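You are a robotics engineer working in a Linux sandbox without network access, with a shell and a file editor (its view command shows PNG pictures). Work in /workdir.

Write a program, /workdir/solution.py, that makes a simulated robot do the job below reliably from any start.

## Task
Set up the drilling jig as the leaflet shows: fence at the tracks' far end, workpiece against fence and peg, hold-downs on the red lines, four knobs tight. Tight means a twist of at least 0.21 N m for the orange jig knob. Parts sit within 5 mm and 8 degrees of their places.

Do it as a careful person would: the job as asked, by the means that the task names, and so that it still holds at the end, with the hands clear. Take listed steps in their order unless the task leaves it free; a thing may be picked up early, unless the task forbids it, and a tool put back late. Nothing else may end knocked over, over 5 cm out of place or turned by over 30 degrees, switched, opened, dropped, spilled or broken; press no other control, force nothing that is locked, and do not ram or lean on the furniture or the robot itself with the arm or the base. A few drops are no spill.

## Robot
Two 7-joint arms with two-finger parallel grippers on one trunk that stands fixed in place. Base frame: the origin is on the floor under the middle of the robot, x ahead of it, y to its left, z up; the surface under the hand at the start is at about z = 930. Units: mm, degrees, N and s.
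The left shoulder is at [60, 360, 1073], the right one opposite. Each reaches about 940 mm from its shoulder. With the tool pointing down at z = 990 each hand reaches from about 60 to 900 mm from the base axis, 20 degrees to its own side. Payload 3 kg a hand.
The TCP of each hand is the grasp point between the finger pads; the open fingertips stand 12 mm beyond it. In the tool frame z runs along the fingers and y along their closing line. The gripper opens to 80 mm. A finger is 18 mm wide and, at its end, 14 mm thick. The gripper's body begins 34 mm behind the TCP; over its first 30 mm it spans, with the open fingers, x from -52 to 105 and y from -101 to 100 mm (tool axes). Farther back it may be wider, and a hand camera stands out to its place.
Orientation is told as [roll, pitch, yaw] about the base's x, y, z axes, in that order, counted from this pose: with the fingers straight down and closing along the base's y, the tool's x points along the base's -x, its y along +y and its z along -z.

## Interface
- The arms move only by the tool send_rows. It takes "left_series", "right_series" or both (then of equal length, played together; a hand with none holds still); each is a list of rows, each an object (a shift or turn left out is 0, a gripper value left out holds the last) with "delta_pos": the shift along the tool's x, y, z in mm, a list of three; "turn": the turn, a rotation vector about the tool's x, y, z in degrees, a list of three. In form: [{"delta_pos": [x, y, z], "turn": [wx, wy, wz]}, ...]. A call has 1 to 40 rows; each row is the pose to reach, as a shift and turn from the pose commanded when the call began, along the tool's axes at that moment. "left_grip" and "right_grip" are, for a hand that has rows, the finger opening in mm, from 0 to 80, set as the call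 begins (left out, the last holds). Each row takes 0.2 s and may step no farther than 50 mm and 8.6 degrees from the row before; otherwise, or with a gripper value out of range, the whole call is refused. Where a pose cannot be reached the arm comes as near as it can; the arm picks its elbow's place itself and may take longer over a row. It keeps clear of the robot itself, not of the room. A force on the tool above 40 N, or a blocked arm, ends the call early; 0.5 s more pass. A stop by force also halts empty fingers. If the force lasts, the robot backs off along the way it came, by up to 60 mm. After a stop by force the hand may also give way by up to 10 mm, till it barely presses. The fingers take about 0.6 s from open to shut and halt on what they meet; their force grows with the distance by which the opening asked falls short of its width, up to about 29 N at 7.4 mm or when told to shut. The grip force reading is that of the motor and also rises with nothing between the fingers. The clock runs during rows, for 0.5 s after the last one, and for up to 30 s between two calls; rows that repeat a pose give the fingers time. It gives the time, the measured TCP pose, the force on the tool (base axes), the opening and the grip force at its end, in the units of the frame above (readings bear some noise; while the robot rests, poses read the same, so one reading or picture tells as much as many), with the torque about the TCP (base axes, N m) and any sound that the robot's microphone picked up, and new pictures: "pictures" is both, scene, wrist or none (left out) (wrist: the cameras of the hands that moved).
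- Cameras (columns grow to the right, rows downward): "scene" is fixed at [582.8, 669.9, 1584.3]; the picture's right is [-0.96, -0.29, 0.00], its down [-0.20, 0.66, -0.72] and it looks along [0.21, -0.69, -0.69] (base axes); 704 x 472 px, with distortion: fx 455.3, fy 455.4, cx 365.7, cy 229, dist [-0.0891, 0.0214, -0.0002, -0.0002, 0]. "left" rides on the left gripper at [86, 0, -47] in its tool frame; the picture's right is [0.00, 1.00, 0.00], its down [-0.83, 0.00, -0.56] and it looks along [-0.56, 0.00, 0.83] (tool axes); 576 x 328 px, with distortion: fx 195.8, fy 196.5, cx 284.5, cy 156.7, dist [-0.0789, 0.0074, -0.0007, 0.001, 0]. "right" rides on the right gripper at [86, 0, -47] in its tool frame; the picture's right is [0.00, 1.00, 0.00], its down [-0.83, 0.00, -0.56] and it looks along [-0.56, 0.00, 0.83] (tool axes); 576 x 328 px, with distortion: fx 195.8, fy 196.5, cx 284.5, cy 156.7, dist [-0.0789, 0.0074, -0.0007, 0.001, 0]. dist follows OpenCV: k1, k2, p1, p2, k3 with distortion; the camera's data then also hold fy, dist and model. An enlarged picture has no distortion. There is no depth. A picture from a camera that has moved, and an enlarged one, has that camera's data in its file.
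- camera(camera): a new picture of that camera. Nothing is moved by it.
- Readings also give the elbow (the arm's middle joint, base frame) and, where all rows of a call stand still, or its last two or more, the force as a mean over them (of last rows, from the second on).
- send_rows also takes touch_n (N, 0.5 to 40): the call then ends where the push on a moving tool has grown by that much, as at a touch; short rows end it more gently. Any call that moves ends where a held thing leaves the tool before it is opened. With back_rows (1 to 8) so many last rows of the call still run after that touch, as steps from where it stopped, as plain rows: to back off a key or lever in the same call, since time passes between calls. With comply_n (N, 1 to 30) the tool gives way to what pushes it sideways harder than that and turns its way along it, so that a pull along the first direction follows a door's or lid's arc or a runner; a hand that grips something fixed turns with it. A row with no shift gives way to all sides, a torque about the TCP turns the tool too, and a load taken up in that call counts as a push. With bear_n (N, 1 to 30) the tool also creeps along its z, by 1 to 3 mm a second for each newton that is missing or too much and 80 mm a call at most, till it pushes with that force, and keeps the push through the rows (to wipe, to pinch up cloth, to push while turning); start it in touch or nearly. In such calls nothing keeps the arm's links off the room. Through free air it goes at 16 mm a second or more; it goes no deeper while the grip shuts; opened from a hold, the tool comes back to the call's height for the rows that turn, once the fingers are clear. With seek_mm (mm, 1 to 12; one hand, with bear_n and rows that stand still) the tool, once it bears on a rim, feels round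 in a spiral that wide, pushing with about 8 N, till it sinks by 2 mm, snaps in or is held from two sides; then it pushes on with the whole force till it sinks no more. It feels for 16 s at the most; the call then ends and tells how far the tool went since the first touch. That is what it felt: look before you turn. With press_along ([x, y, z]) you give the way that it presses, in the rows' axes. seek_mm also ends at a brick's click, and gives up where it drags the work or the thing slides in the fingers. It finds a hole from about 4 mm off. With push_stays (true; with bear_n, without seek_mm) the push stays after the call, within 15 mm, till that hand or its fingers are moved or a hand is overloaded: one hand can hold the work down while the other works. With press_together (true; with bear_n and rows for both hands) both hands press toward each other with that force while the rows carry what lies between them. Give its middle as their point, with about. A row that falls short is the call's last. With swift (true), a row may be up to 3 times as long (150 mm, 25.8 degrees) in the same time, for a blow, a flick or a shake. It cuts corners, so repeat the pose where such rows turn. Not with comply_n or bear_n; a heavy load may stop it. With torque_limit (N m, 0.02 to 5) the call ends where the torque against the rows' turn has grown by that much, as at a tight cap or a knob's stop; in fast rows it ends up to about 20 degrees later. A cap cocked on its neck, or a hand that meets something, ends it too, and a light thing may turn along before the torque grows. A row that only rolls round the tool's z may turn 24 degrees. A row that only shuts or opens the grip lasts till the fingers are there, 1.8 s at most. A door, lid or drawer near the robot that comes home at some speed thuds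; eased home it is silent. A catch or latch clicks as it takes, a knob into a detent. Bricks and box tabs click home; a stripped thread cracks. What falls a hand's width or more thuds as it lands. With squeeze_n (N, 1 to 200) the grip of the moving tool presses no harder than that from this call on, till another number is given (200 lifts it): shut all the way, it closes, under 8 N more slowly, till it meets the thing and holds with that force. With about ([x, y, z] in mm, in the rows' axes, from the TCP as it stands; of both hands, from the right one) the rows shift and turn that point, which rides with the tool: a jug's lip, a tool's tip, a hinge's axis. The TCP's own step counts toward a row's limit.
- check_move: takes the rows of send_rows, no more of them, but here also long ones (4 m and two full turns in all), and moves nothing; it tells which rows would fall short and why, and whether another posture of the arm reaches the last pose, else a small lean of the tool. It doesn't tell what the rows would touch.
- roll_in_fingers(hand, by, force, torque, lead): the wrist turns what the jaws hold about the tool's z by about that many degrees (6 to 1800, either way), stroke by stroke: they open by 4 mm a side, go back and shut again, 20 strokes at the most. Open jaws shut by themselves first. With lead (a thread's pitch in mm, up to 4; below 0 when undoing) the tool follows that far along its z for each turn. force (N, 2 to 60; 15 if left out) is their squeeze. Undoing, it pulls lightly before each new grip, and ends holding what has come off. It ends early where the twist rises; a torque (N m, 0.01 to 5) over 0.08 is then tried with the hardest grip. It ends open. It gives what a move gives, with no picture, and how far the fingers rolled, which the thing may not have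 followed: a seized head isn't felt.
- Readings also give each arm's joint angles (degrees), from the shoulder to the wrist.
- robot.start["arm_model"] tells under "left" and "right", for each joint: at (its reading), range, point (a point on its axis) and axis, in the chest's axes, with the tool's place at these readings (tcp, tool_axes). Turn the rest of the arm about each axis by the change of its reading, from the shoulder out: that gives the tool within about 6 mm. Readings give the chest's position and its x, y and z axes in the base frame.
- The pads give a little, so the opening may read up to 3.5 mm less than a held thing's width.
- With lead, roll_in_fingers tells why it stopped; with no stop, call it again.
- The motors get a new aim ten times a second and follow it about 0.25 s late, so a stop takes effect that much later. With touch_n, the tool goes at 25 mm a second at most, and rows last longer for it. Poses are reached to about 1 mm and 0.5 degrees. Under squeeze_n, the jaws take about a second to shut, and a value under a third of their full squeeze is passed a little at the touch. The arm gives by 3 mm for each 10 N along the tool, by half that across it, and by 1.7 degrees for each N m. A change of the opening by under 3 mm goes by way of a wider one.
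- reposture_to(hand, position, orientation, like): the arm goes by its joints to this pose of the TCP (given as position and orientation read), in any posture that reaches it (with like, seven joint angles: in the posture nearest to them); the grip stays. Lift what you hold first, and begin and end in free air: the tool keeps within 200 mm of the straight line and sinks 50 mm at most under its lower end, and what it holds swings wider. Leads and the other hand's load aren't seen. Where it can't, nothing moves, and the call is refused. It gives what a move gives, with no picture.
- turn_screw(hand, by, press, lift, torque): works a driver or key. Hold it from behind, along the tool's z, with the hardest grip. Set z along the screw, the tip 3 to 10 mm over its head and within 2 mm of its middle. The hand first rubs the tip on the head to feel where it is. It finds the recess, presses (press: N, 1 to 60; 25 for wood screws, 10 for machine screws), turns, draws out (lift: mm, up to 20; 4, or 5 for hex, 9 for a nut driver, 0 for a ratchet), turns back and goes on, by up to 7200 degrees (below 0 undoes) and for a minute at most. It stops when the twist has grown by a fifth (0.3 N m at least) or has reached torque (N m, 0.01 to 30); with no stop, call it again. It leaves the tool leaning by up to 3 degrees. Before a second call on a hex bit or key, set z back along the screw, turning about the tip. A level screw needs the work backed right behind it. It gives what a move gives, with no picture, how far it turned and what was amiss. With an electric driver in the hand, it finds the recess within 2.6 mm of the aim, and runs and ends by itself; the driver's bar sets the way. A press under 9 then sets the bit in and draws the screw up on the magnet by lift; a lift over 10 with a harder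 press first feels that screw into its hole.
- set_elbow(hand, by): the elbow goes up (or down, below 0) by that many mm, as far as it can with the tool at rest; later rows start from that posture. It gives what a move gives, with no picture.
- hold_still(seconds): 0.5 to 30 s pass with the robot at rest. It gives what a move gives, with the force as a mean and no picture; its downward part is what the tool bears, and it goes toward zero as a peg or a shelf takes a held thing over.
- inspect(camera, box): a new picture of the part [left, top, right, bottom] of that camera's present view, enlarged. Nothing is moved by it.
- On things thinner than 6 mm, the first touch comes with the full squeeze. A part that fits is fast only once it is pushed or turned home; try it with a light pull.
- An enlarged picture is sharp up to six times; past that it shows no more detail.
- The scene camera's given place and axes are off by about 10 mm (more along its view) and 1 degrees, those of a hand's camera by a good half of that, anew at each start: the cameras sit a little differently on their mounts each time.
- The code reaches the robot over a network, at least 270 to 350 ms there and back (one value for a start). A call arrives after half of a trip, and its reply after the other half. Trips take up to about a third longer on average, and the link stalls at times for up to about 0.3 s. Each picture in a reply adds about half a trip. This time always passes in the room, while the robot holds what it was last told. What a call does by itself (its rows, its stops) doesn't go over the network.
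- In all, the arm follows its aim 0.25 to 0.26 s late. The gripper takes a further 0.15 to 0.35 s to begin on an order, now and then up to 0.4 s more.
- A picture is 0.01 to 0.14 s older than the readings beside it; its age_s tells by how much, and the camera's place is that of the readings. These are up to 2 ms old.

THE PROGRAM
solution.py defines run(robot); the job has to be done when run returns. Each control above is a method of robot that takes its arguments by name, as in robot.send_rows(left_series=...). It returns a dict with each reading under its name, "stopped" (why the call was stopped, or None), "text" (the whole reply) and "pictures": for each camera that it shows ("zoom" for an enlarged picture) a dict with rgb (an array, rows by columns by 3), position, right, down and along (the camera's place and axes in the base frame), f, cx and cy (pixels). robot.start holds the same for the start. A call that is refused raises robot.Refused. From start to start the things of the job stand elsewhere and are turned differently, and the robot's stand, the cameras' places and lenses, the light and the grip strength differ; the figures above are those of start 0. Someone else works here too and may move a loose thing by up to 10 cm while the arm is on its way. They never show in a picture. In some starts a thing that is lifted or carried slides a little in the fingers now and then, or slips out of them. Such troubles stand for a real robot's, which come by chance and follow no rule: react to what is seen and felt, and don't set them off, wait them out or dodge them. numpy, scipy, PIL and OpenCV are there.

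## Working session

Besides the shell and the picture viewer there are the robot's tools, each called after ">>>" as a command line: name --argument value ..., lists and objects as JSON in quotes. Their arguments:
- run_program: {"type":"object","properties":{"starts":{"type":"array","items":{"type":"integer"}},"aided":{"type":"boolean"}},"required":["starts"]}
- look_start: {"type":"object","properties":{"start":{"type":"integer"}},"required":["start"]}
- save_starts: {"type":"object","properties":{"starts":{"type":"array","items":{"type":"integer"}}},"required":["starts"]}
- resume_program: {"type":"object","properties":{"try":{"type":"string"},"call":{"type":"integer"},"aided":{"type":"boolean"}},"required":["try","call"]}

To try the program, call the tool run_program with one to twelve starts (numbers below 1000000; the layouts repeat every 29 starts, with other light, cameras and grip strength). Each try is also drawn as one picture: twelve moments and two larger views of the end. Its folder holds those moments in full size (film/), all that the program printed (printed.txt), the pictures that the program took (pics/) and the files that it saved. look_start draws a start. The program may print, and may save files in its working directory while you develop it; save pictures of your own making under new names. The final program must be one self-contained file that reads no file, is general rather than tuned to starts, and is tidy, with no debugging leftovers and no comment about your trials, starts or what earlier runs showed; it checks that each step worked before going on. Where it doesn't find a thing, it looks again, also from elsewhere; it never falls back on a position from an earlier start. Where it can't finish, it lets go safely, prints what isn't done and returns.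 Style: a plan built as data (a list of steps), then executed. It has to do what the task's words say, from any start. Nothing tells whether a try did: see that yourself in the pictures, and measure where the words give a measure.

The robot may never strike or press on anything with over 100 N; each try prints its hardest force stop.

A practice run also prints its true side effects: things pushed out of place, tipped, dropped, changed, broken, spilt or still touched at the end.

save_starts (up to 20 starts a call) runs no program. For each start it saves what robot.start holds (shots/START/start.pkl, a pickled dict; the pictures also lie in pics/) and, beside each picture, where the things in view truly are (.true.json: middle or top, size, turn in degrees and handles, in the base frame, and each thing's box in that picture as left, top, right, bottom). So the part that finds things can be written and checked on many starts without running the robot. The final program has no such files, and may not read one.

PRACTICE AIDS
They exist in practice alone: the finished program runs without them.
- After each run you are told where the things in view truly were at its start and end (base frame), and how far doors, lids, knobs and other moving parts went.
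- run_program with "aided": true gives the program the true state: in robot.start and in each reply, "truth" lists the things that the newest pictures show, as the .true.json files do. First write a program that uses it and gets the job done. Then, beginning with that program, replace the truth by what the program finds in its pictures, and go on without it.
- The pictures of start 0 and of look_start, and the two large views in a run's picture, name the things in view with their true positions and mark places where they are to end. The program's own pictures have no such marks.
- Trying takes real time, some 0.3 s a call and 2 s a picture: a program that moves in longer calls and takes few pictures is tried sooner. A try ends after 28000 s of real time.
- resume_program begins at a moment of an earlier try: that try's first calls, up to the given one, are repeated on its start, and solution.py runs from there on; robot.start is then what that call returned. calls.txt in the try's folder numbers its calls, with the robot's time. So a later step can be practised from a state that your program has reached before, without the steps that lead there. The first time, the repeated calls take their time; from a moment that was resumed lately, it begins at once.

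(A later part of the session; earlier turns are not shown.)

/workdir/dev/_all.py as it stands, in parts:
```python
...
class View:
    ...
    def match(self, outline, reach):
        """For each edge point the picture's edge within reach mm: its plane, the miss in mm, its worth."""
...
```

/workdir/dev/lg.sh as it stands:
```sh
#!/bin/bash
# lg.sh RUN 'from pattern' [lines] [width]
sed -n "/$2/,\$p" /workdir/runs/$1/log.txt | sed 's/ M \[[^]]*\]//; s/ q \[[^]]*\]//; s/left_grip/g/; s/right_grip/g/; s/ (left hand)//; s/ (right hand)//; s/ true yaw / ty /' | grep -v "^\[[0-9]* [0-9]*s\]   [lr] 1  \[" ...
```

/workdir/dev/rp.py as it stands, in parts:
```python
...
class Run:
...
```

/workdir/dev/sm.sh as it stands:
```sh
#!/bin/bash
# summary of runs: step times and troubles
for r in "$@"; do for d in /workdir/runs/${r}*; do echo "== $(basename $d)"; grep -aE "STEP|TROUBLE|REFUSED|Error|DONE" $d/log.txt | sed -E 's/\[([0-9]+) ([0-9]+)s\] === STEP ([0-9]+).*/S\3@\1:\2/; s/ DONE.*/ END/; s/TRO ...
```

>>> run_program --starts '[2,3,5,9]' --aided true

```text
start 2: the program ran to its end; ended at 1692 s after 795 calls; force stops 0; side effects: none; picture: runs/020_start2/film.png
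truly, at the start (base frame, mm): stop peg middle [850.0, 257.0, 964.0], turned -126.0 degrees; walnut jig fence middle [760.0, 157.0, 958.0], turned 179.0 degrees; cherry workpiece middle [655.0, -269.0, 952.0], turned 0.0 degrees; hold-down arm middle [534.0, -337.0, 943.0], turned 166.0 degrees; hold-down arm middle [840.0, -376.0, 949.0], turned 92.0 degrees; track bolt middle [842.0, 218.0, 967.0], turned 16.0 degrees; track bolt middle [556.0, 330.0, 955.0], turned 60.0 degrees; track bolt middle [519.0, 91.0, 955.0], turned -96.0 degrees; track bolt middle [761.0, 307.0, 967.0], turned -146.0 degrees; orange jig knob middle [615.0, -345.0, 953.0], turned -180.0 degrees; orange jig knob middle [550.0, -452.0, 941.0], turned -124.0 degrees; orange jig knob middle [754.0, -385.0, 953.0], turned -144.0 degrees; orange jig knob middle [683.0, -505.0, 941.0], turned -80.0 degrees; drill table middle [710.0, -60.0, 960.0], turned -90.0 degrees; jig parts board middle [740.0, -60.0, 946.0], turned -90.0 degrees
truly, at the end (base frame, mm): stop peg middle [759.0, 13.0, 980.0], turned -137.0 degrees; walnut jig fence middle [796.0, -60.0, 994.0], turned -90.0 degrees; cherry workpiece middle [743.0, -60.0, 988.0], turned 90.0 degrees; hold-down arm middle [733.0, 30.0, 994.0], turned 90.0 degrees; hold-down arm middle [729.0, -152.0, 994.0], turned -90.0 degrees; track bolt middle [729.0, -161.0, 993.0], turned -93.0 degrees; track bolt middle [795.0, -161.0, 993.0], turned 87.0 degrees; track bolt middle [796.0, 39.0, 993.0], turned -93.0 degrees; track bolt middle [733.0, 39.0, 993.0], turned -93.0 degrees; orange jig knob middle [729.0, -160.0, 1021.0], turned 45.0 degrees; orange jig knob middle [795.0, -161.0, 1021.0], turned 134.0 degrees; orange jig knob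 middle [796.0, 39.0, 1021.0], turned 121.0 degrees; orange jig knob middle [733.0, 39.0, 1021.0], turned 169.0 degrees; spare bar lamp middle [527.0, 667.0, 941.0], turned -172.0 degrees
left hold-down: no hand gets at it
left hold-down: no hand gets at it
[(15, 792)] 2051

start 3: the program ran to its end; ended at 741 s after 371 calls; force stops 0; side effects: none; picture: runs/020_start3/film.png
truly, at the start (base frame, mm): stop peg middle [810.0, 436.0, 964.0], turned 169.0 degrees; walnut jig fence middle [715.0, 297.0, 958.0], turned 0.0 degrees; cherry workpiece middle [655.0, -119.0, 952.0], turned 0.0 degrees; hold-down arm middle [610.0, -332.0, 937.0], turned -124.0 degrees; hold-down arm middle [835.0, -267.0, 949.0], turned 142.0 degrees; track bolt middle [672.0, 346.0, 967.0], turned 78.0 degrees; track bolt middle [779.0, 493.0, 955.0], turned -111.0 degrees; track bolt middle [730.0, 512.0, 955.0], turned -46.0 degrees; track bolt middle [579.0, 398.0, 967.0], turned -51.0 degrees; orange jig knob middle [534.0, -200.0, 945.0], turned -70.0 degrees; orange jig knob middle [537.0, -311.0, 941.0], turned 17.0 degrees; orange jig knob middle [690.0, -195.0, 953.0], turned -180.0 degrees; orange jig knob middle [703.0, -332.0, 941.0], turned -57.0 degrees; drill table middle [710.0, 90.0, 960.0], turned -90.0 degrees; jig parts board middle [740.0, 90.0, 946.0], turned -90.0 degrees; long cardboard box middle [740.0, -630.0, 1030.0], turned -178.0 degrees
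truly, at the end (base frame, mm): stop peg middle [753.0, 152.0, 980.0], turned 134.0 degrees; walnut jig fence middle [786.0, 76.0, 994.0], turned -94.0 degrees; cherry workpiece middle [655.0, -119.0, 952.0], turned 0.0 degrees; hold-down arm middle [610.0, -332.0, 937.0], turned -124.0 degrees; hold-down arm middle [835.0, -267.0, 949.0], turned 142.0 degrees; track bolt middle [672.0, 346.0, 967.0], turned 78.0 degrees; track bolt middle [779.0, 493.0, 955.0], turned -111.0 degrees; track bolt middle [792.0, 176.0, 992.0], turned -94.0 degrees; track bolt middle [778.0, -23.0, 993.0], turned -97.0 degrees; orange jig knob middle [534.0, -200.0, 945.0], turned -70.0 degrees; orange jig knob middle [537.0, -311.0, 941.0], turned 17.0 degrees; orange jig knob middle [778.0, -23.0, 1021.0], turned 42.0 degrees; orange jig knob middle [703.0, -332.0, 941.0], turned -57.0 degrees; drill table middle [700.0, 82.0, 960.0], turned -94.0 degrees; jig parts board middle [740.0, 90.0, 946.0], turned -90.0 degrees; leaflet middle [1039.0, 9.0, 1063.0], turned -90.0 degrees
truly, parts that move: end chest top drawer slides from 0 (shut) to 420 (open) mm: 0 at the start, 0 to 0 on the way, 0 at the end
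right fence knob: the right hand did not get there: out of reach
right fence knob: the right hand did not get there: out of reach
right fence knob: the right hand did not get there: out of reach
right fence knob: it is not where it was put
right fence knob: the right hand did not get there: out of reach
right fence knob: the right hand did not get there: out of reach
right fence knob: the right hand did not get there: out of reach
right fence knob: the right hand did not get there: out of reach
k+1}.pkl'); done.append((k + 1, R.n))
    ~~~~~~~^^^^^^^^^^^^^^^^^^^^^^^^^^^^^^^^^^^^^^^^^^^^^^^^^^^
  File "solution.py", line 1850, in persist
    raise Trouble(f'{name} failed {ATTEMPTS} times')
<run_path>.Trouble: right fence knob failed 8 times

[(5, 198)] 739

start 5: the program ran to its end; ended at 2356 s after 1362 calls; force stops 0; side effects: none; picture: runs/020_start5/film.png
truly, at the start (base frame, mm): stop peg middle [808.0, 250.0, 964.0], turned 147.0 degrees; walnut jig fence middle [765.0, 197.0, 958.0], turned 0.0 degrees; cherry workpiece middle [705.0, -219.0, 952.0], turned 0.0 degrees; hold-down arm middle [775.0, -437.0, 937.0], turned -64.0 degrees; hold-down arm middle [593.0, -206.0, 943.0], turned 117.0 degrees; track bolt middle [732.0, 409.0, 955.0], turned 170.0 degrees; track bolt middle [598.0, 121.0, 955.0], turned -17.0 degrees; track bolt middle [579.0, 226.0, 955.0], turned 10.0 degrees; track bolt middle [572.0, 298.0, 955.0], turned 10.0 degrees; orange jig knob middle [649.0, -298.0, 953.0], turned -6.0 degrees; orange jig knob middle [563.0, -294.0, 941.0], turned 154.0 degrees; orange jig knob middle [713.0, -281.0, 953.0], turned -174.0 degrees; orange jig knob middle [790.0, -336.0, 953.0], turned -123.0 degrees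; drill table middle [760.0, -10.0, 960.0], turned -90.0 degrees; jig parts board middle [790.0, -10.0, 946.0], turned -90.0 degrees
truly, at the end (base frame, mm): stop peg middle [792.0, 62.0, 980.0], turned 76.0 degrees; walnut jig fence middle [831.0, -9.0, 994.0], turned -88.0 degrees; cherry workpiece middle [705.0, -219.0, 952.0], turned 0.0 degrees; hold-down arm middle [775.0, -437.0, 937.0], turned -64.0 degrees; hold-down arm middle [593.0, -206.0, 943.0], turned 117.0 degrees; track bolt middle [836.0, -110.0, 993.0], turned 89.0 degrees; track bolt middle [829.0, 90.0, 993.0], turned -91.0 degrees; track bolt middle [771.0, -112.0, 992.0], turned -86.0 degrees; track bolt middle [763.0, 88.0, 992.0], turned -87.0 degrees; orange jig knob middle [836.0, -110.0, 1021.0], turned -151.0 degrees; orange jig knob middle [563.0, -294.0, 941.0], turned 154.0 degrees; orange jig knob middle [713.0, -281.0, 953.0], turned -174.0 degrees; orange jig knob middle [829.0, 90.0, 1021.0], turned 152.0 degrees; drill table middle [747.0, -13.0, 960.0], turned -88.0 degrees; jig parts board middle [790.0, -10.0, 946.0], turned -90.0 degrees; end chest top drawer middle [564.0, -630.0, 785.0], slid to 0.0 (shut 0.0, open 420.0)
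truly, parts that move: end chest top drawer slides from 0 (shut) to 420 (open) mm: 0 at the start, 0 to 0 on the way, 0 at the end
stop peg: the peg does not go down into its place
stop peg: the peg does not go down into its place
stop peg: the peg does not go down into its place
stop peg: the peg does not go down into its place
stop peg: the peg does not go down into its place
stop peg: the peg does not go down into its place
fence: the fence does not go down into its place
workpiece: there is no work that can be taken
workpiece: there is no work that can be taken
workpiece: there is no work that can be taken
workpiece: there is no work that can be taken
workpiece: there is no work that can be taken
workpiece: there is no work that can be taken
workpiece: there is no work that can be taken
workpiece: there is no work that can be taken
'state{k+1}.pkl'); done.append((k + 1, R.n))
    ~~~~~~~^^^^^^^^^^^^^^^^^^^^^^^^^^^^^^^^^^^^^^^^^^^^^^^^^^^
  File "solution.py", line 1850, in persist
    raise Trouble(f'{name} failed {ATTEMPTS} times')
<run_path>.Trouble: workpiece failed 8 times

[(10, 1312)] 2175

start 9: the program ran to its end; ended at 1731 s after 834 calls; force stops 0; side effects: none; picture: runs/020_start9/film.png
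truly, at the start (base frame, mm): stop peg middle [764.0, 258.0, 964.0], turned -129.0 degrees; walnut jig fence middle [735.0, 190.0, 958.0], turned 5.0 degrees; cherry workpiece middle [655.0, -219.0, 952.0], turned 0.0 degrees; hold-down arm middle [790.0, -251.0, 958.0], turned -90.0 degrees; hold-down arm middle [732.0, -418.0, 937.0], turned -16.0 degrees; track bolt middle [771.0, 383.0, 955.0], turned 23.0 degrees; track bolt middle [580.0, 289.0, 967.0], turned 103.0 degrees; track bolt middle [822.0, 358.0, 967.0], turned -98.0 degrees; track bolt middle [876.0, 285.0, 967.0], turned 167.0 degrees; orange jig knob middle [615.0, -329.0, 953.0], turned -28.0 degrees; orange jig knob middle [611.0, -459.0, 941.0], turned 14.0 degrees; orange jig knob middle [744.0, -310.0, 953.0], turned -5.0 degrees; orange jig knob middle [670.0, -436.0, 941.0], turned -158.0 degrees; drill table middle [710.0, -10.0, 960.0], turned -90.0 degrees; jig parts board middle [740.0, -10.0, 946.0], turned -90.0 degrees
truly, at the end (base frame, mm): stop peg middle [759.0, 63.0, 980.0], turned -130.0 degrees; walnut jig fence middle [794.0, -10.0, 994.0], turned -90.0 degrees; cherry workpiece middle [741.0, -10.0, 988.0], turned 90.0 degrees; hold-down arm middle [731.0, 80.0, 994.0], turned 92.0 degrees; hold-down arm middle [730.0, -101.0, 994.0], turned -90.0 degrees; track bolt middle [732.0, 90.0, 993.0], turned -93.0 degrees; track bolt middle [795.0, 90.0, 993.0], turned 87.0 degrees; track bolt middle [795.0, -110.0, 993.0], turned -93.0 degrees; track bolt middle [730.0, -110.0, 993.0], turned 87.0 degrees; orange jig knob middle [795.0, -110.0, 1021.0], turned -106.0 degrees; orange jig knob middle [730.0, -110.0, 1021.0], turned -120.0 degrees; orange jig knob middle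 [795.0, 90.0, 1021.0], turned -75.0 degrees; orange jig knob middle [732.0, 90.0, 1021.0], turned 91.0 degrees; spare bar lamp middle [527.0, 717.0, 941.0], turned -172.0 degrees; end chest top drawer middle [514.0, -630.0, 785.0], slid to 0.0 (shut 0.0, open 420.0); narrow chest top drawer middle [513.0, 695.0, 791.0], slid to 0.0 (shut 0.0, open 420.0)
truly, parts that move: end chest top drawer slides from 0 (shut) to 420 (open) mm: 0 at the start, 0 to 0 on the way, 0 at the end; narrow chest top drawer slides from 0 (shut) to 420 (open) mm: 0 at the start, 0 to 0 on the way, 0 at the end; end chest second drawer slides from 0 (shut) to 420 (open) mm: 0 at the start, 0 to 0 on the way, 0 at the end
[(15, 831)] 2007
```

View /workdir/runs/020_start9/film.png

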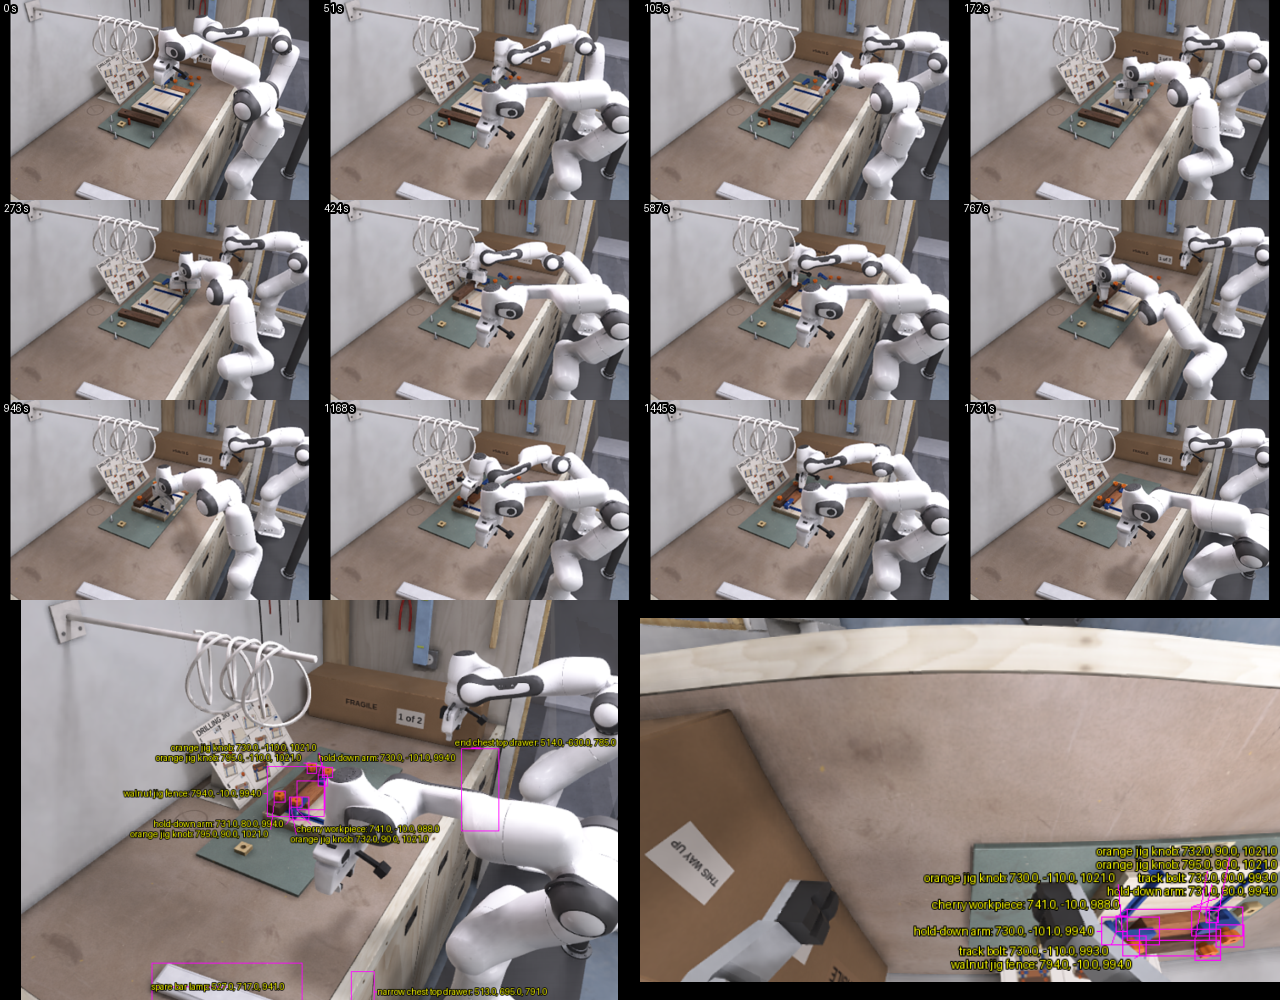

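```bash
cd /workdir; dev/sm.sh 020; bash dev/lg.sh 020_start3 'STROKE' 24 220; grep -a -A3 "STROKE" runs/020_start3/log.txt | head -0
```

```text
== 020_start2
S0@69:116 S1@90:160 S2@126:250 S3@162:340 S4@162:340 S5@191:397 S6@275:578 S7@351:770 S8@351:770 S9@386:839 S10@419:924 S11@471:1018 [498 1039s] ! no hand gets at it [535 1105s] ! no hand gets at it S12@582:1234 S13@606:1288 S14@695:1473 [795 1692s] END 
== 020_start3
S0@74:122 S1@96:170 S2@131:244 S3@169:326 S4@169:326 S5@198:382 [355 690s] ! the right hand did not get there: out of reach [356 693s] ! the right hand did not get there: out of reach [357 695s] ! the right hand did not get there: out of reach [359 701s] ! the right hand did not get there: out of reach [365 710s] ! it is not where it was put [367 720s] ! the right hand did not get there: out of reach [368 726s] ! the right hand did not get there: out of reach [370 735s] ! the right hand did not get there: out of reach [371 741s] ! the right hand did not get there: out of reach [371 741s] ! right fence knob failed 8 times [371 741s] END 
== 020_start5
S0@72:117 [160 241s] ! the peg does not go down into its place [245 371s] ! the peg does not go down into its place [342 516s] ! the peg does not go down into its place [436 648s] ! the peg does not go down into its place [542 796s] ! the peg does not go down into its place [631 914s] ! the peg does not go down into its place S1@664:982 S2@699:1070 S3@737:1162 S4@821:1277 [925 1413s] ! the fence does not go down into its place S5@960:1484 S6@1084:1735 S7@1180:1965 S8@1243:2079 S9@1276:2147 S10@1312:2226 [1316 2234s] ! there is no work that can be taken [1320 2244s] ! there is no work that can be taken [1330 2271s] ! there is no work that can be taken [1334 2281s] ! there is no work that can be taken [1344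 2309s] ! there is no work that can be taken [1348 2318s] ! there is no work that can be taken [1358 2346s] ! there is no work that can be taken [1362 2355s] ! there is no work that can be taken [1362 2355s] ! workpiece failed 8 times [1362 2355s] END 
== 020_start9
S0@73:119 S1@96:168 S2@130:244 S3@167:332 S4@167:332 S5@233:451 S6@327:644 S7@445:905 S8@445:905 S9@480:975 S10@523:1077 S11@566:1161 S12@610:1258 S13@637:1316 S14@732:1508 [834 1730s] END 
[255 497s] STROKE right 60 lean 20
[256 504s]   r 20 {'g': 42.8} [794.6, -11.8, 1065.4] [-0.3, -19.8, 45.8] F [0.0, 1.2, -0.1] g 42.4  
[257 506s]   r 8 {'touch_n': 5} [795.2, -11.0, 1036.6] [-0.3, -19.8, 45.9] F [0.4, 0.6, -0.2] g 42.4  
[259 509s]   r 1 {'g': 0.0} [793.9, -10.9, 1037.3] [0.0, -19.9, 45.8] F [0.4, 0.0, -0.1] g 29.4  
[260 511s]   r 5 {'swift': True, 'torque_limit': 0.15, 'g': 0.0} [793.3, -9.2, 1037.3] [0.0, -19.8, -14.4] F [0.9, -1.1, 0.7] g 29.7  
[261 513s]   r 4 {'swift': True, 'g': 42.8} [793.9, -11.3, 1036.5] [-0.2, -20.0, 45.9] F [0.5, -0.5, 0.2] g 43.5  
[262 516s]   r 5 {'swift': True, 'torque_limit': 0.15, 'g': 0.0} [793.9, -9.5, 1036.7] [-0.4, -19.7, -14.1] F [-0.8, -3.0, 0.5] g 29.4  
[263 518s]   r 4 {'swift': True, 'g': 42.8} [793.6, -11.6, 1036.3] [-0.1, -20.2, 45.9] F [-1.7, -0.1, -0.1] g 43.6  
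[264 520s]   r 5 {'swift': True, 'torque_limit': 0.15, 'g': 0.0} [793.6, -9.6, 1036.4] [-0.2, -19.8, -14.3] F [-1.1, -2.7, 0.2] g 29.3  
[265 522s]   r 4 {'swift': True, 'g': 42.8} [793.7, -10.0, 1037.0] [-0.2, -19.9, 45.9] F [0.1, 0.7, -0.1] g 42.3  
[266 524s]   r 5 {'swift': True, 'torque_limit': 0.15, 'g': 0.0} [793.5, -9.2, 1036.5] [-0.2, -19.7, -14.3] F [1.2, -2.9, 0.1] g 29.5  
[267 526s]   r 4 {'swift': True, 'g': 42.8} [793.7, -10.7, 1036.8] [-0.2, -20.3, 46.3] F [-0.2, -0.7, -0.3] g 42.3  
[268 528s]   r 5 {'swift': True, 'torque_limit': 0.15, 'g': 0.0} [793.2, -9.2, 1036.5] [-0.1, -19.9, -14.3] F [-0.1, 0.6, -0.5] g 29.3  
[269 530s]   r 4 {'swift': True, 'g': 42.8} [793.7, -12.0, 1036.1] [-0.1, -20.1, 45.9] F [0.2, 0.0, -0.8] g 42.5  
[270 533s]   r 5 {'swift': True, 'torque_limit': 0.15, 'g': 0.0} [793.1, -9.4, 1036.2] [-0.1, -19.9, -14.2] F [-1.3, -3.0, 1.7] g 29.5  
[271 534s]   r 4 {'swift': True, 'g': 42.8} [793.5, -11.4, 1035.4] [-0.4, -20.0, 46.0] F [0.1, 0.3, 0.1] g 43.3  
[272 537s]   r 5 {'swift': True, 'torque_limit': 0.15, 'g': 0.0} [793.4, -9.4, 1035.2] [-0.1, -19.7, -14.2] F [-1.1, -2.6, 0.3] g 29.7  
[273 539s]   r 4 {'swift': True, 'g': 42.8} [793.1, -11.0, 1034.7] [-0.2, -20.3, 46.2] F [0.1, -0.1, 0.0] g 43.4  
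[274 541s]   r 5 {'swift': True, 'torque_limit': 0.15, 'g': 0.0} [793.8, -9.3, 1035.1] [-0.3, -19.9, -14.3] F [-0.7, -2.4, 0.6] g 29.5  
[275 543s]   r 4 {'swift': True, 'g': 42.8} [793.7, -11.5, 1036.0] [-0.1, -20.0, 46.0] F [-0.5, 0.6, 0.0] g 43.4  
[276 545s]   r 5 {'swift': True, 'torque_limit': 0.15, 'g': 0.0} [793.8, -9.7, 1035.6] [-0.1, -19.7, -14.2] F [-0.2, -3.2, 2.3] g 29.6  
[277 547s]   r 4 {'swift': True, 'g': 42.8} [793.6, -10.4, 1035.3] [-0.2, -20.2, 46.1] F [0.4, -0.9, 0.6] g 42.4  
[278 549s]   r 5 {'swift': True, 'torque_limit': 0.15, 'g': 0.0} [793.1, -9.2, 1035.0] [-0.3, -19.9, -13.9] F [0.2, -1.9, 0.2] g 29.6  
[279 551s]   r 4 {'swift': True, 'g': 42.8} [793.3, -10.8, 1033.9] [-0.3, -20.1, 46.0] F [-0.5, -0.7, 0.0] g 42.2  
```

```bash
cd /workdir; sed -n '/^\[320 /,/^\[359 /p' runs/020_start3/log.txt | sed 's/right_grip/g/; s/ (right hand)//; s/.swift.: True, //; s/torque_limit/tl/; s/; the commanded.*//' | cut -c1-215
```

```text
[320 643s]   r 5 {'tl': 0.15, 'g': 0.0} [792.2, -8.4, 1032.1] [0.0, -19.9, -14.0] F [-2.8, -2.5, 0.7] M [0.28, -0.31, 0.11] g 29.5 q [33, 46, -8, 61, -9, 59, 46] stopped in row 5: the torque grew by the amount asked
[321 644s] twist -0.02
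[322 646s] twist -0.03
[323 647s] twist -0.02
[324 648s] twist 0.14
[325 650s]   r 3 {'swift': False} [792.2, -8.2, 1032.1] [0.0, -19.9, -19.3] F [4.6, 1.5, -1.1] M [-0.21, 0.31, 0.28] g 29.5 q [34, 47, -10, 59, -9, 61, 51]  
[326 651s] twist 0.05
[327 652s] twist 0.04
[328 654s] twist 0.11
[329 655s] twist 0.09
[330 656s]   r 3 {'swift': False} [792.1, -8.0, 1032.0] [-0.2, -19.8, -25.2] F [-8.5, -6.3, 0.2] M [0.08, -0.11, 0.36] g 29.6 q [35, 49, -11, 55, -9, 65, 57]  
[331 658s] twist 0.06
[332 659s] twist 0.15
[333 660s] twist 0.17
[334 662s] twist 0.28
[335 664s]   r 3 {'swift': False} [792.5, -7.8, 1032.2] [-0.1, -19.7, -31.1] F [-1.9, 1.8, 0.0] M [-0.46, 0.29, 0.35] g 29.6 q [35, 51, -12, 50, -8, 69, 62]  
[336 665s] twist 0.25
[337 666s] twist 0.24
[338 668s] twist 0.3
[339 669s] twist 0.15
[340 670s]   r 3 {'swift': False} [792.5, -7.8, 1032.1] [-0.1, -19.7, -36.7] F [-6.5, -2.0, 1.4] M [-0.05, -0.01, 0.51] g 29.6 q [36, 54, -13, 45, -8, 73, 67]  
[341 672s] twist 0.45
[342 673s] twist 0.36
[343 674s] twist 0.14
[344 676s] twist 0.13
[345 677s]   r 3 {'swift': False} [793.6, -7.5, 1031.8] [-0.3, -19.6, -42.6] F [-8.3, -4.4, 1.6] M [0.01, 0.39, 0.62] g 29.6 q [34, 62, -14, 31, -7, 82, 72]  
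[346 678s] twist 0.25
[347 680s] twist 0.22
[348 681s] twist 0.16
[349 682s] twist 0.13
[350 684s]   r 3 {'swift': False} [792.6, -8.1, 1032.0] [0.0, -19.7, -44.9] F [0.5, 0.3, 1.0] M [-0.17, 0.04, 0.65] g 29.9 q [34, 64, -14, 28, -6, 84, 74]  
[351 685s] twist 0.11
[352 686s] twist 0.4
[353 688s] twist 0.03
[354 689s] twist -0.03
[355 690s]   r 3 {'swift': False} [792.6, -8.1, 1032.0] [0.0, -19.7, -44.6] F [2.0, -0.1, -0.5] M [0.0, 0.43, 0.02] g 29.4 q [34, 64, -14, 28, -6, 84, 74]  
[355 690s] TROUBLE the right hand did not get there: out of reach
[356 693s]   r 1 {'g': 42.8} [792.6, -8.0, 1032.0] [0.0, -19.6, -44.5] F [-0.4, -0.3, 1.1] M [-0.01, -0.03, 0.0] g 42.4 q [34, 64, -14, 28, -6, 84, 73]  
[356 693s] TROUBLE the right hand did not get there: out of reach
[357 695s]   r 3  [770.0, -29.6, 1059.1] [0.0, -19.6, -45.0] F [-0.3, 0.0, -0.1] M [-0.02, -0.04, -0.02] g 42.4 q [37, 46, -13, 56, -10, 74, 75]  
[357 695s] TROUBLE the right hand did not get there: out of reach
[358 696s]   l 4  [399.1, 418.5, 1118.3] [0.1, -0.3, 0.2] F [-0.3, 1.0, 0.9] M [-0.03, -0.02, 0.0] g 80.1 q [-15, -39, 5, 148, 3, 71, -12]  
[359 701s]   r 19  [486.6, -490.3, 1118.1] [0.4, 0.0, 11.2] F [-0.2, -0.1, 0.0] M [-0.03, -0.01, -0.01] g 42.4 q [15, -22, -29, 132, -11, 68, -19]  
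```

```bash
cd /workdir; bash dev/lg.sh 020_start5 'calibrate' 3 250; bash dev/lg.sh 020_start5 'STEP 0' 42 200
```

```text
[22 29s] calibrate [760.   -9.9 960.1] yaw 0.1 tilt 0.1 ERR [-0.   0.1  0.1] ty -90.0 tilt 0 [0.77 0.73 0.83 0.84 0.72 0.43 0.7  0.68 0.49 0.82 0.8  0.83 0.85]
[23 38s]   l 28  [401.1, 420.9, 1120.8] [0.1, 0.1, -0.1] F [-0.5, 0.5, -1.2] g 79.9  
[24 43s]   r 19 {'g': 80.0} [646.9, 59.9, 1086.3] [0.0, 0.0, 0.0] F [0.5, 0.0, -0.6] g 79.9  
[72 117s] === STEP 0 stop peg
[73 121s]   l 10 {'g': 80.0} [779.2, 62.5, 1041.6] [-0.2, 15.2, 179.8] F [-1.6, 0.0, -0.3] g 79.9  
[74 121s] refit 74 [760.1  -9.7 960.1] yaw 0.1 tilt 0.1 ERR [0.1 0.3 0.1] ty -90.0 tilt 0
[75 129s]   l 16 {'g': 80.0} [809.5, 221.8, 1029.1] [0.2, 15.0, -91.4] F [0.3, -0.5, 0.1] g 79.9  
[76 129s] locate peg [76] 0.66 [807.6 250.3 964.9] yaw 1.0 tilt 0.0 ERR [-0.4  0.3  0.9] ty 147.0 tilt 0
[76 129s] locate peg [76, 69] 0.67 [808.  250.6 964.9] yaw -20.6 tilt 0.0 ERR [0.  0.6 0.9] ty 147.0 tilt 0
[76 129s] relocate True peg 0.66 [808.  250.6 964.9] yaw -20.6 tilt 0.0 ERR [0.  0.6 0.9] ty 147.0 tilt 0
[77 129s] PICK peg left cost 0.6 lean 10>10 final True tcp [-0.26  0.45 38.95]
[78 135s]   l 7 {'g': 28.0} [808.5, 251.3, 1013.3] [0.0, -9.9, -80.7] F [-0.4, -0.1, 0.6] g 28.0  
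[79 135s] confirm peg [807.5 250.2 964.9] yaw -22.8 tilt 0.0 ERR [-0.5  0.2  0.9] ty 147.0 tilt 0
[80 138s]   l 8 {'touch_n': 5} [807.4, 250.9, 983.6] [0.0, -9.9, -82.8] F [-0.9, -0.2, -0.3] g 28.0  
[82 140s]   l 1 {'g': 0.0} [807.6, 250.9, 982.1] [0.0, -9.9, -82.8] F [0.3, -0.7, -0.4] g 14.7  
[83 142s]   l 4 {'touch_n': 9} [807.3, 250.0, 987.7] [0.0, -9.9, -82.8] F [-0.8, 0.3, -0.8] g 14.7  
[84 146s]   l 13  [807.9, 63.1, 1029.1] [0.2, -9.9, -30.3] F [0.6, 0.2, 0.2] g 14.7  
[84 146s] load before peg [ 808.5   62.8 1011.9] yaw 29.7 tilt 0.2 ERR [-0.5 -0.2 -0.1] ty -160.0 tilt 1
[85 146s] load peg [0.63 0.74] slid [-1.27  1.81  1.52  6.98  3.96 -0.01] [ 809.2   62.2 1013.2] yaw 30.0 tilt 8.0 ERR [ 0.2 -0.8  1.2] ty -160.0 tilt 1
[86 147s]   l 3  [803.8, 65.6, 1019.7] [0.2, -18.0, -29.9] F [0.3, 0.9, -0.5] g 14.7  
[90 153s]   l 26 {'touch_n': 6} [804.8, 66.3, 1017.1] [-0.1, -17.9, -29.8] F [-0.5, 0.1, 1.0] g 14.7 stopped in row 9: TOUCH 
[90 153s] lower left 21.1
[91 154s] load before peg [ 807.9   64.3 1004.6] yaw 30.2 tilt 0.0 ERR [-0.1 -0.7  1.6] ty -160.0 tilt 8
[92 154s] load peg [0.73 0.75] slid [-0.   -0.   -0.   -0.   -0.   -0.01] [ 807.9   64.3 1004.6] yaw 30.2 tilt 0.0 ERR [-0.1 -0.7  1.6] ty -160.0 tilt 8
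[95 159s]   l 27 {'touch_n': 6} [805.6, 64.5, 1017.3] [0.0, -18.3, -30.2] F [0.2, 0.0, 0.1] g 14.7 stopped in row 7: TOUCH 
[95 159s] lower left 21.4
[96 160s] load before peg [ 808.4   63.2 1005.2] yaw 29.8 tilt 0.3 ERR [ 0.4 -0.8  2.2] ty -160.0 tilt 8
[97 160s] load peg [0.73 0.76] slid [ 0.   -0.01  0.   -0.01 -0.01 -0.01] [ 808.4   63.2 1005.2] yaw 29.7 tilt 0.3 ERR [ 0.4 -0.8  2.2] ty -160.0 tilt 8
[102 168s]   l 27 {'touch_n': 6} [803.2, 65.7, 1015.5] [-0.2, -17.6, -29.6] F [-0.5, 0.6, -0.7] g 14.7 stopped in row 11: TOUCH 
[102 168s] lower left 20.1
[103 169s]   l 2  [804.0, 66.7, 1019.8] [-0.2, -17.6, -29.6] F [0.6, -0.7, 0.7] g 14.7  
[103 169s] load before peg [ 807.1   64.6 1004.3] yaw 30.3 tilt 0.3 ERR [ 0.1 -0.4  2.3] ty -160.0 tilt 8
[104 169s] load peg [0.72 0.75] slid [-0.   -0.   -0.   -0.   -0.   -0.01] [ 807.1   64.6 1004.3] yaw 30.3 tilt 0.3 ERR [ 0.1 -0.4  2.3] ty -160.0 tilt 8
[109 176s]   l 27 {'touch_n': 6} [804.6, 64.4, 1017.5] [-0.2, -17.9, -29.7] F [-0.9, -0.1, 0.8] g 14.7 stopped in row 7: TOUCH 
[109 176s] lower left 21.3
[110 177s] load before peg [ 807.5   62.5 1006.1] yaw 30.2 tilt 0.1 ERR [-0.5 -0.5  2.1] ty -160.0 tilt 8
[111 177s] load peg [0.75 0.77] slid [-0.01  0.01 -0.    0.02  0.01 -0.01] [ 807.5   62.5 1006.1] yaw 30.2 tilt 0.1 ERR [-0.5 -0.5  2.1] ty -160.0 tilt 8
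[116 184s]   l 26 {'touch_n': 6} [805.2, 67.0, 1017.0] [-0.2, -17.9, -30.2] F [0.0, 0.3, 1.2] g 14.7 stopped in row 8: TOUCH 
[116 184s] lower left 20.4
[117 185s]   l 2  [805.2, 67.8, 1021.3] [-0.2, -17.9, -30.2] F [-0.8, 0.5, 0.9] g 14.7  
[117 185s] load before peg [ 808.3   65.6 1005.8] yaw 29.7 tilt 0.1 ERR [ 0.3 -0.4  1.8] ty -160.0 tilt 8
[118 185s] load peg [0.72 0.76] slid [-0.01  0.   -0.    0.01  0.01 -0.01] [ 808.3   65.6 1005.8] yaw 29.7 tilt 0.1 ERR [ 0.3 -0.4  1.8] ty -160.0 tilt 8
[121 190s]   l 27 {'touch_n': 6} [804.0, 64.4, 1017.5] [-0.2, -17.9, -29.7] F [-0.1, -0.3, 1.0] g 14.7 stopped in row 8: TOUCH 
[121 190s] lower left 21.3
[122 191s] load before peg [ 807.1   62.2 1005.1] yaw 30.2 tilt 0.2 ERR [ 0.1 -0.8  2.1] ty -160.0 tilt 8
```

```bash
cd /workdir/dev; cat > t17.py <<'E'
import rp,sys,re,collections
from rp import *
r=Run('020_start3')
for n in (345,350,355,356,357):
    t=r.calls[n][2]['text']; print(n,r.calls[n][2]['stopped'],[l for l in t.split('\n') if not re.match(r'(left|right)_|chest|clock',l)])
c=collections.Counter()
for d in sorted(glob.glob('/workdir/runs/020_*')):
    r=Run(os.path.basename(d))
    for nm,k,x in r.calls[1:]:
        if isinstance(x,dict) and nm!='inspect':
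            for l in x['text'].split('\n'):
                if not re.match(r'(left|right)_|chest|clock',l): c[nm+': '+re.sub(r'-?[\d.]+','#',l)[:200].replace('left','H').replace('right','H')]+=1
for k,v in c.most_common(): print(v,k)
E
python3 t17.py
```

```text
345 None ["right joints allow a turn about the tool's z of: [50.0, -280.0]"]
350 None ['right hand out of reach, approached as far as the arm can: row 3 (row 3: the arm is stretched; short by 2.0 mm and 4.0 degrees)', "right joints allow a turn about the tool's z of: [40.0, -280.0]"]
355 None ['right hand out of reach, approached as far as the arm can: row 2 (row 2: the arm is stretched; short by 1.0 mm and 4.0 degrees)', "right joints allow a turn about the tool's z of: [40.0, -280.0]"]
356 None ["right joints allow a turn about the tool's z of: [40.0, -280.0]"]
357 None ["right joints allow a turn about the tool's z of: [50.0, -290.0]"]
2154 send_rows: H joints allow a turn about the tool's z of: [#, #]
170 send_rows: stopped in row # (H hand): the force on the tool changed by as much as was asked; the commanded pose now lies on the row's line, as far along as the tool got
58 check_move: every row is in reach
29 set_elbow: H hand out of reach, approached as far as the arm can: row #
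18 check_move: H hand would fall short: row #, # (row #: the arm would meet the other arm; short by # mm and # degrees; no clear posture reaches the last pose from here)
12 check_move: H hand would fall short: row #, #, #, # (row #: the arm would meet the other arm; short by # mm and # degrees; another posture of the arm reaches the last pose)
11 send_rows: stopped in row # (H hand): the torque grew by the amount asked; the commanded pose is now the measured one
9 check_move: H hand would fall short: row #, #, # (row #: the arm would meet the other arm; short by # mm and # degrees; no clear posture reaches the last pose from here)
8 check_move: H hand would fall short: row #, #, #, #, # (row #: the arm would meet the other arm; short by # mm and # degrees; another posture of the arm reaches the last pose)
7 check_move: H hand would fall short: row #, #, #, #, #, # (row #: the arm would meet the other arm; short by # mm and # degrees; no clear posture reaches the last pose from here)
5 check_move: H hand would fall short: row #, #, #, # (row #: the arm would meet the other arm; short by # mm and # degrees; no clear posture reaches the last pose from here)
3 check_move: H hand would fall short: row #, #, # (row #: the arm would meet the other arm; short by # mm and # degrees; another posture of the arm reaches the last pose)
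3 check_move: H hand would fall short: row #, #, #, # (row #: the arm would meet the other arm; short by # mm and # degrees; no clear posture reaches the last pose from here; it does with the tool turned by [#,
2 send_rows: H hand out of reach, approached as far as the arm can: row # (row #: the arm is stretched; short by # mm and # degrees)
```

```bash
cd /workdir; for s in 2 3 5 9; do grep -aE "\] load " runs/020_start$s/log.txt | paste - - | sed -E 's/\[([0-9]+) [0-9]+s\] load before ([a-z]+) \[[^]]*\] yaw [-0-9.]+ tilt ([0-9.]+) ERR (\[[^]]*\]) true yaw [-0-9.]+ tilt ([0-9]+).*load [a-z]+ (\[[^]]*\]) slid (\[[^]]*\]).*ERR (\[[^]]*\]).*/\1 \2 t\3 T\5 \4 \6 \7 \8/' | tr -s ' ' | awk -v s=$s '{print s, $0}'; done > /tmp/loads.txt; wc -l /tmp/loads.txt; grep -v "^5 .* peg" /tmp/loads.txt | cut -c1-130 | head -120
```

```text
135 /tmp/loads.txt
2 81 peg t0.2 T1 [-0.1 0.5 1.4] [0.57 0.7 ] [-0.01 -0.03 -0. -0.04 0.02 -0. ] [-0.1 0.5 1.4]
2 104 bolt t0.4 T0 [-0. -0.1 -1. ] [0.7 0.81] [ 0. -0.05 0. -0.07 -0. 0.16] [-0.1 -0.1 0. ]
2 138 bolt t0.1 T0 [ 0.5 0.2 -0.3] [0.69 0.81] [-0.13 0.23 -0. 0.33 0.19 -0.1 ] [ 0.5 0.1 -0.3]
2 180 fence t0.5 T1 [-0.3 0.5 0.4] [0.34 0.52] [ 0.01 1.73 0.55 0.17 -0. -0. ] [-0.3 -2.2 1. ]
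2 204 knob t0.2 T0 [ 0.2 -0.3 -0.3] [0.51 0.78] [ 0.61 -0.14 0.33 -0.14 -0.26 0. ] [-0.1 0.2 -0. ]
2 288 knob t0.1 T2 [-0. 0.1 2.5] [0.17 0.78] [-1.02 0.67 -1.44 0.08 0. -0. ] [-0.4 -1.1 1. ]
2 366 bolt t0.3 T0 [-0.2 0.2 -0.9] [0.66 0.69] [-0.1 0.06 0. 0.08 0.15 0.24] [ 0.8 -0.9 -0.9]
2 397 bolt t0.1 T0 [-0.1 0.4 -0.2] [0.58 0.7 ] [-0.11 -0.18 0. -0.26 0.15 -0.12] [-0.1 -0.7 -0.2]
2 432 work t0.1 T0 [-0.3 -0.8 -0.1] [0.68 0.83] [-0. 0.05 0. 0.17 0. 0. ] [-0.3 -0.8 -0.1]
2 572 hold t0.2 T2 [0.1 0.4 0.3] [0.68 0.74] [-0.05 0. 0.01 -0. 0.09 -0.06] [0.1 0.4 0.3]
2 595 hold t0.2 T1 [-0.3 0.6 0.9] [0.75 0.8 ] [-0.07 0.01 -0.06 0. 0.15 0.01] [0.6 0.6 0.8]
2 618 knob t0.1 T0 [-0.5 -0.1 -0. ] [0.77 0.79] [ 0.03 0.02 0. 0.06 -0.11 0. ] [-0.5 -0.1 -0. ]
2 711 knob t0.3 T0 [-0.4 0.1 0.5] [0.56 0.82] [-0.72 0.56 0.84 0.42 0.67 0. ] [-0.5 -0.7 1.3]
3 86 peg t0.3 T0 [-0.5 -0.3 -1.1] [0.59 0.87] [ 0.77 -0.7 0.36 -0.51 -1.15 0. ] [-0.5 -0.9 -0.7]
3 109 bolt t0.7 T0 [-0.7 1.3 2.1] [0.46 0.8 ] [ 0.12 -0.59 -2.08 0.73 0.33 0.26] [-0.4 0.4 0.1]
3 142 bolt t0.3 T1 [-0.1 0.6 -0.9] [0.65 0.76] [-0. 0.13 0. 0.19 0. 0.07] [-0.1 0.6 0.1]
3 148 bolt t0.4 T1 [ 0.2 0.5 -0. ] [0.62 0.75] [-0. 0.07 0. 0.11 0. -0.22] [ 0.2 0.5 -1. ]
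3 187 fence t0.4 T1 [-0.4 -0.4 -0.2] [0.51 0.7 ] [-0.41 0.43 0.82 0.01 -0.03 0.13] [-0.8 0. 0.6]
3 212 knob t0.4 T1 [ 0.1 -0.9 0.2] [0.34 0.57] [-0.41 -0.34 -1.72 -2.68 4.49 0. ] [ 0.3 -0.4 -1.5]
3 220 knob t0.2 T5 [ 0.5 0.2 -1.3] [0.61 0.65] [-0. -0. -0. -0.01 0.01 -0. ] [ 0.5 0.2 -1.3]
3 228 knob t0.3 T5 [ 0.2 -0.2 -1.7] [0.59 0.65] [-0. -0. -0. -0. 0.01 -0. ] [-0.8 0.8 -1.7]
3 236 knob t0.3 T5 [ 0.4 -0.3 -1.5] [0.57 0.65] [-0.01 -0.01 -0. -0.02 0.04 -0. ] [ 0.4 -0.3 -1.5]
3 242 knob t0.4 T5 [ 0.7 -0.3 -1.2] [0.55 0.64] [-0.02 -0.01 -0.01 -0.03 0.05 -0. ] [ 0.6 -0.3 -1.2]
5 677 bolt t0.2 T0 [ 0.1 0.2 -0.2] [0.73 0.73] [ 0.04 0.05 0. 0.07 -0.04 -1.66] [ 1.1 1.2 -0.2]
5 713 bolt t0.3 T0 [-0.5 -0.2 -0.4] [0.57 0.8 ] [-0.41 0.69 0.77 0.69 -0. -0.92] [-0.9 0.2 0.4]
5 841 fence t0.3 T3 [ 0. -0.2 3.5] [0.17 0.36] [-0.09 4.34 -0.33 1.78 0.07 0.01] [-0.5 3.6 2.2]
5 848 fence t0.3 T1 [-0.7 3.9 3.1] [0.28 0.5 ] [-0.05 0.66 -1.71 0.93 0.04 0.01] [-0.8 4.3 1.4]
5 855 fence t0.1 T0 [-1.2 4.5 1.4] [0.51 0.52] [ 0.01 0.01 -0.01 0.02 0. 0.01] [-1.2 3.5 1.4]
5 862 fence t0.2 T0 [-0.5 3.7 0.9] [0.51 0.51] [ 0.01 0.04 -0.05 0.07 0. 0.01] [-0.4 3.7 0.8]
5 869 fence t0.1 T0 [-0.8 4.4 0.8] [0.5 0.51] [ 0.01 0.01 -0.01 0.02 0. 0.01] [-0.8 4.4 0.8]
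5 876 fence t0.2 T0 [-0.6 4.5 1.1] [0.46 0.45] [ 0.01 0.02 -0.03 0.04 0. 0.01] [-0.6 4.5 1. ]
5 883 fence t0.2 T0 [-1. 4. 0.5] [0.49 0.49] [ 0.01 0.01 -0.02 0.02 0. 0.01] [-1. 4. 1.5]
5 890 fence t0.2 T0 [-0.9 4.4 1.5] [0.49 0.49] [ 0. 0.05 -0.07 0.1 0. 0.01] [-0.9 4.4 0.4]
5 897 fence t0.1 T0 [-0.5 4.3 1.1] [0.51 0.51] [ 0.01 -0.01 0.01 -0.01 0. 0.01] [-0.5 4.3 1.1]
5 904 fence t0.2 T0 [-0.7 3.6 0.8] [0.47 0.48] [ 0.01 0. -0. 0. 0. 0.01] [-0.7 3.6 0.8]
5 911 fence t0.2 T0 [-0.4 3.7 1. ] [0.5 0.51] [ 0. 0.05 -0.07 0.11 0. 0.01] [-0.4 3.7 1. ]
5 918 fence t0.1 T0 [-0.6 4.1 0.8] [0.48 0.49] [ 0. 0.02 -0.03 0.05 0. 0. ] [-0.6 4.1 0.8]
5 949 fence t0.3 T0 [0.3 0.3 1.1] [0.45 0.59] [-0. 0.07 -0.1 0.13 -0. -0. ] [0.3 0.3 1. ]
5 975 knob t0.2 T0 [ 0.4 0.6 -0.4] [0.5 0.62] [ 0.01 0. -0. 0.01 -0.02 0. ] [ 0.4 0.6 -0.4]
5 1098 knob t0.1 T0 [0.5 0.2 2.4] [0.19 0.87] [ 0.54 -0.2 -3.03 -0.33 -0.56 -0. ] [0.5 0.6 0.4]
5 1115 knob t0.3 T0 [ 0.6 -0.2 -1.2] [0.21 0.55] [-0.25 0.78 0.15 5.82 0.04 0. ] [ 1. 0.6 -0.1]
5 1123 knob t0.4 T6 [-0.3 -0.5 -0.7] [0.47 0.7 ] [-0.24 -1.51 1.25 -7.23 -0.02 -0.01] [-0.6 -0.6 0.5]
5 1255 bolt t0.1 T0 [-0.6 -0.8 -0.2] [0.58 0.76] [ 0.03 0.77 0.48 1.18 -0.68 0.22] [-0.9 -0.5 0.3]
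5 1290 bolt t0.1 T0 [-0.2 0.2 -0.4] [0.58 0.74] [-0.06 0.76 0.5 0.74 -0.39 0.63] [-0.4 0.6 1.1]
9 85 peg t0.1 T0 [-0.3 0.5 0.2] [0.64 0.86] [ 0.46 -0.09 0.66 -1.28 -1.03 -0. ] [-0.2 -0.1 0.9]
9 107 bolt t0.2 T0 [-0.6 0.2 -1.4] [0.68 0.84] [-0.13 0.63 0.92 0.5 0.15 -1.05] [-0.6 -0.4 -0.5]
9 142 bolt t0.3 T0 [ 0.5 -0.7 -1.3] [0.7 0.84] [-0.02 0.03 0. 0.04 0.03 -0.78] [ 0.5 -0.7 -1.3]
9 188 fence t0.3 T0 [-0.5 0.7 -0.2] [0.69 0.77] [ 0. 0.27 0.01 0.53 -0. -0.06] [-0.5 0.9 -0.2]
9 208 fence t0.3 T0 [0.4 0.1 0.5] [0.57 0.61] [-0. 0.08 0.12 0.15 -0. 0.01] [ 0.4 0.2 -0.4]
9 215 fence t0.2 T3 [ 0. 0. -2.] [0.14 0.16] [ 0. -0.01 -0.02 -0.02 0. -0.01] [ 0. 0. -2.]
9 222 fence t0.3 T3 [-0.4 -0.3 -2.4] [0.14 0.28] [-0.01 -0.95 0.44 1.71 -0.04 -0. ] [-0.4 -1.7 -0.9]
9 246 knob t0.2 T0 [-0.2 0.2 0.6] [0.73 0.72] [-0.04 0.02 -0. 0.07 0.12 0. ] [-0.2 0.2 0.6]
9 341 knob t0.1 T0 [-0.5 0.1 -0.5] [0.78 0.84] [ 0.07 -0.04 0.01 -0.11 -0.2 0. ] [-0.5 0.2 0.5]
9 357 knob t0.1 T0 [-0.2 -0.1 -0.5] [0.59 0.62] [ 0. -0.06 0.01 -0.17 -0. -0. ] [-0.1 -0.1 -0.4]
9 458 bolt t0.5 T0 [-0.1 -0.5 -0.6] [0.71 0.79] [-0.02 -0.02 0. -0.03 0.02 -1.38] [-0.1 -0.5 -0.6]
9 493 bolt t0.4 T1 [-0.1 -0.6 -1. ] [0.75 0.84] [-0. -0.19 0.01 -0.28 0. -0.3 ] [-0.1 -0.7 -1. ]
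9 539 work t0.3 T0 [-0.3 -0.4 0.5] [0.66 0.84] [ 0.02 0.47 0.47 0.02 0.03 -0. ] [-0.3 -0.9 -0. ]
9 579 hold t16.3 T16 [0.4 0.5 0.8] [0.76 0.77] [ 0. -0. 0. -0. -0.01 0.01] [ 0.4 0.5 -0.2]
9 598 hold t0.2 T2 [-0.6 -0.3 -1. ] [0.53 0.68] [ 0.01 0. 0.01 0. -0.03 -0.01] [-0.6 -1.3 -0. ]
9 626 hold t0.2 T0 [ 0.4 -0.1 0.6] [0.78 0.78] [-0.09 0.01 -0.08 0. 0.19 0.02] [ 0.4 -0.1 0.5]
9 651 knob t0.2 T0 [ 0. -0.3 0.3] [0.76 0.82] [ 0.07 0.04 0.01 0.12 -0.21 0. ] [ 0. -0.3 0.4]
9 750 knob t0.1 T0 [-0. -0.7 -0.1] [0.66 0.79] [-0.05 0.03 -0. 0.1 0.17 0. ] [-0. -0.7 -0.1]
```

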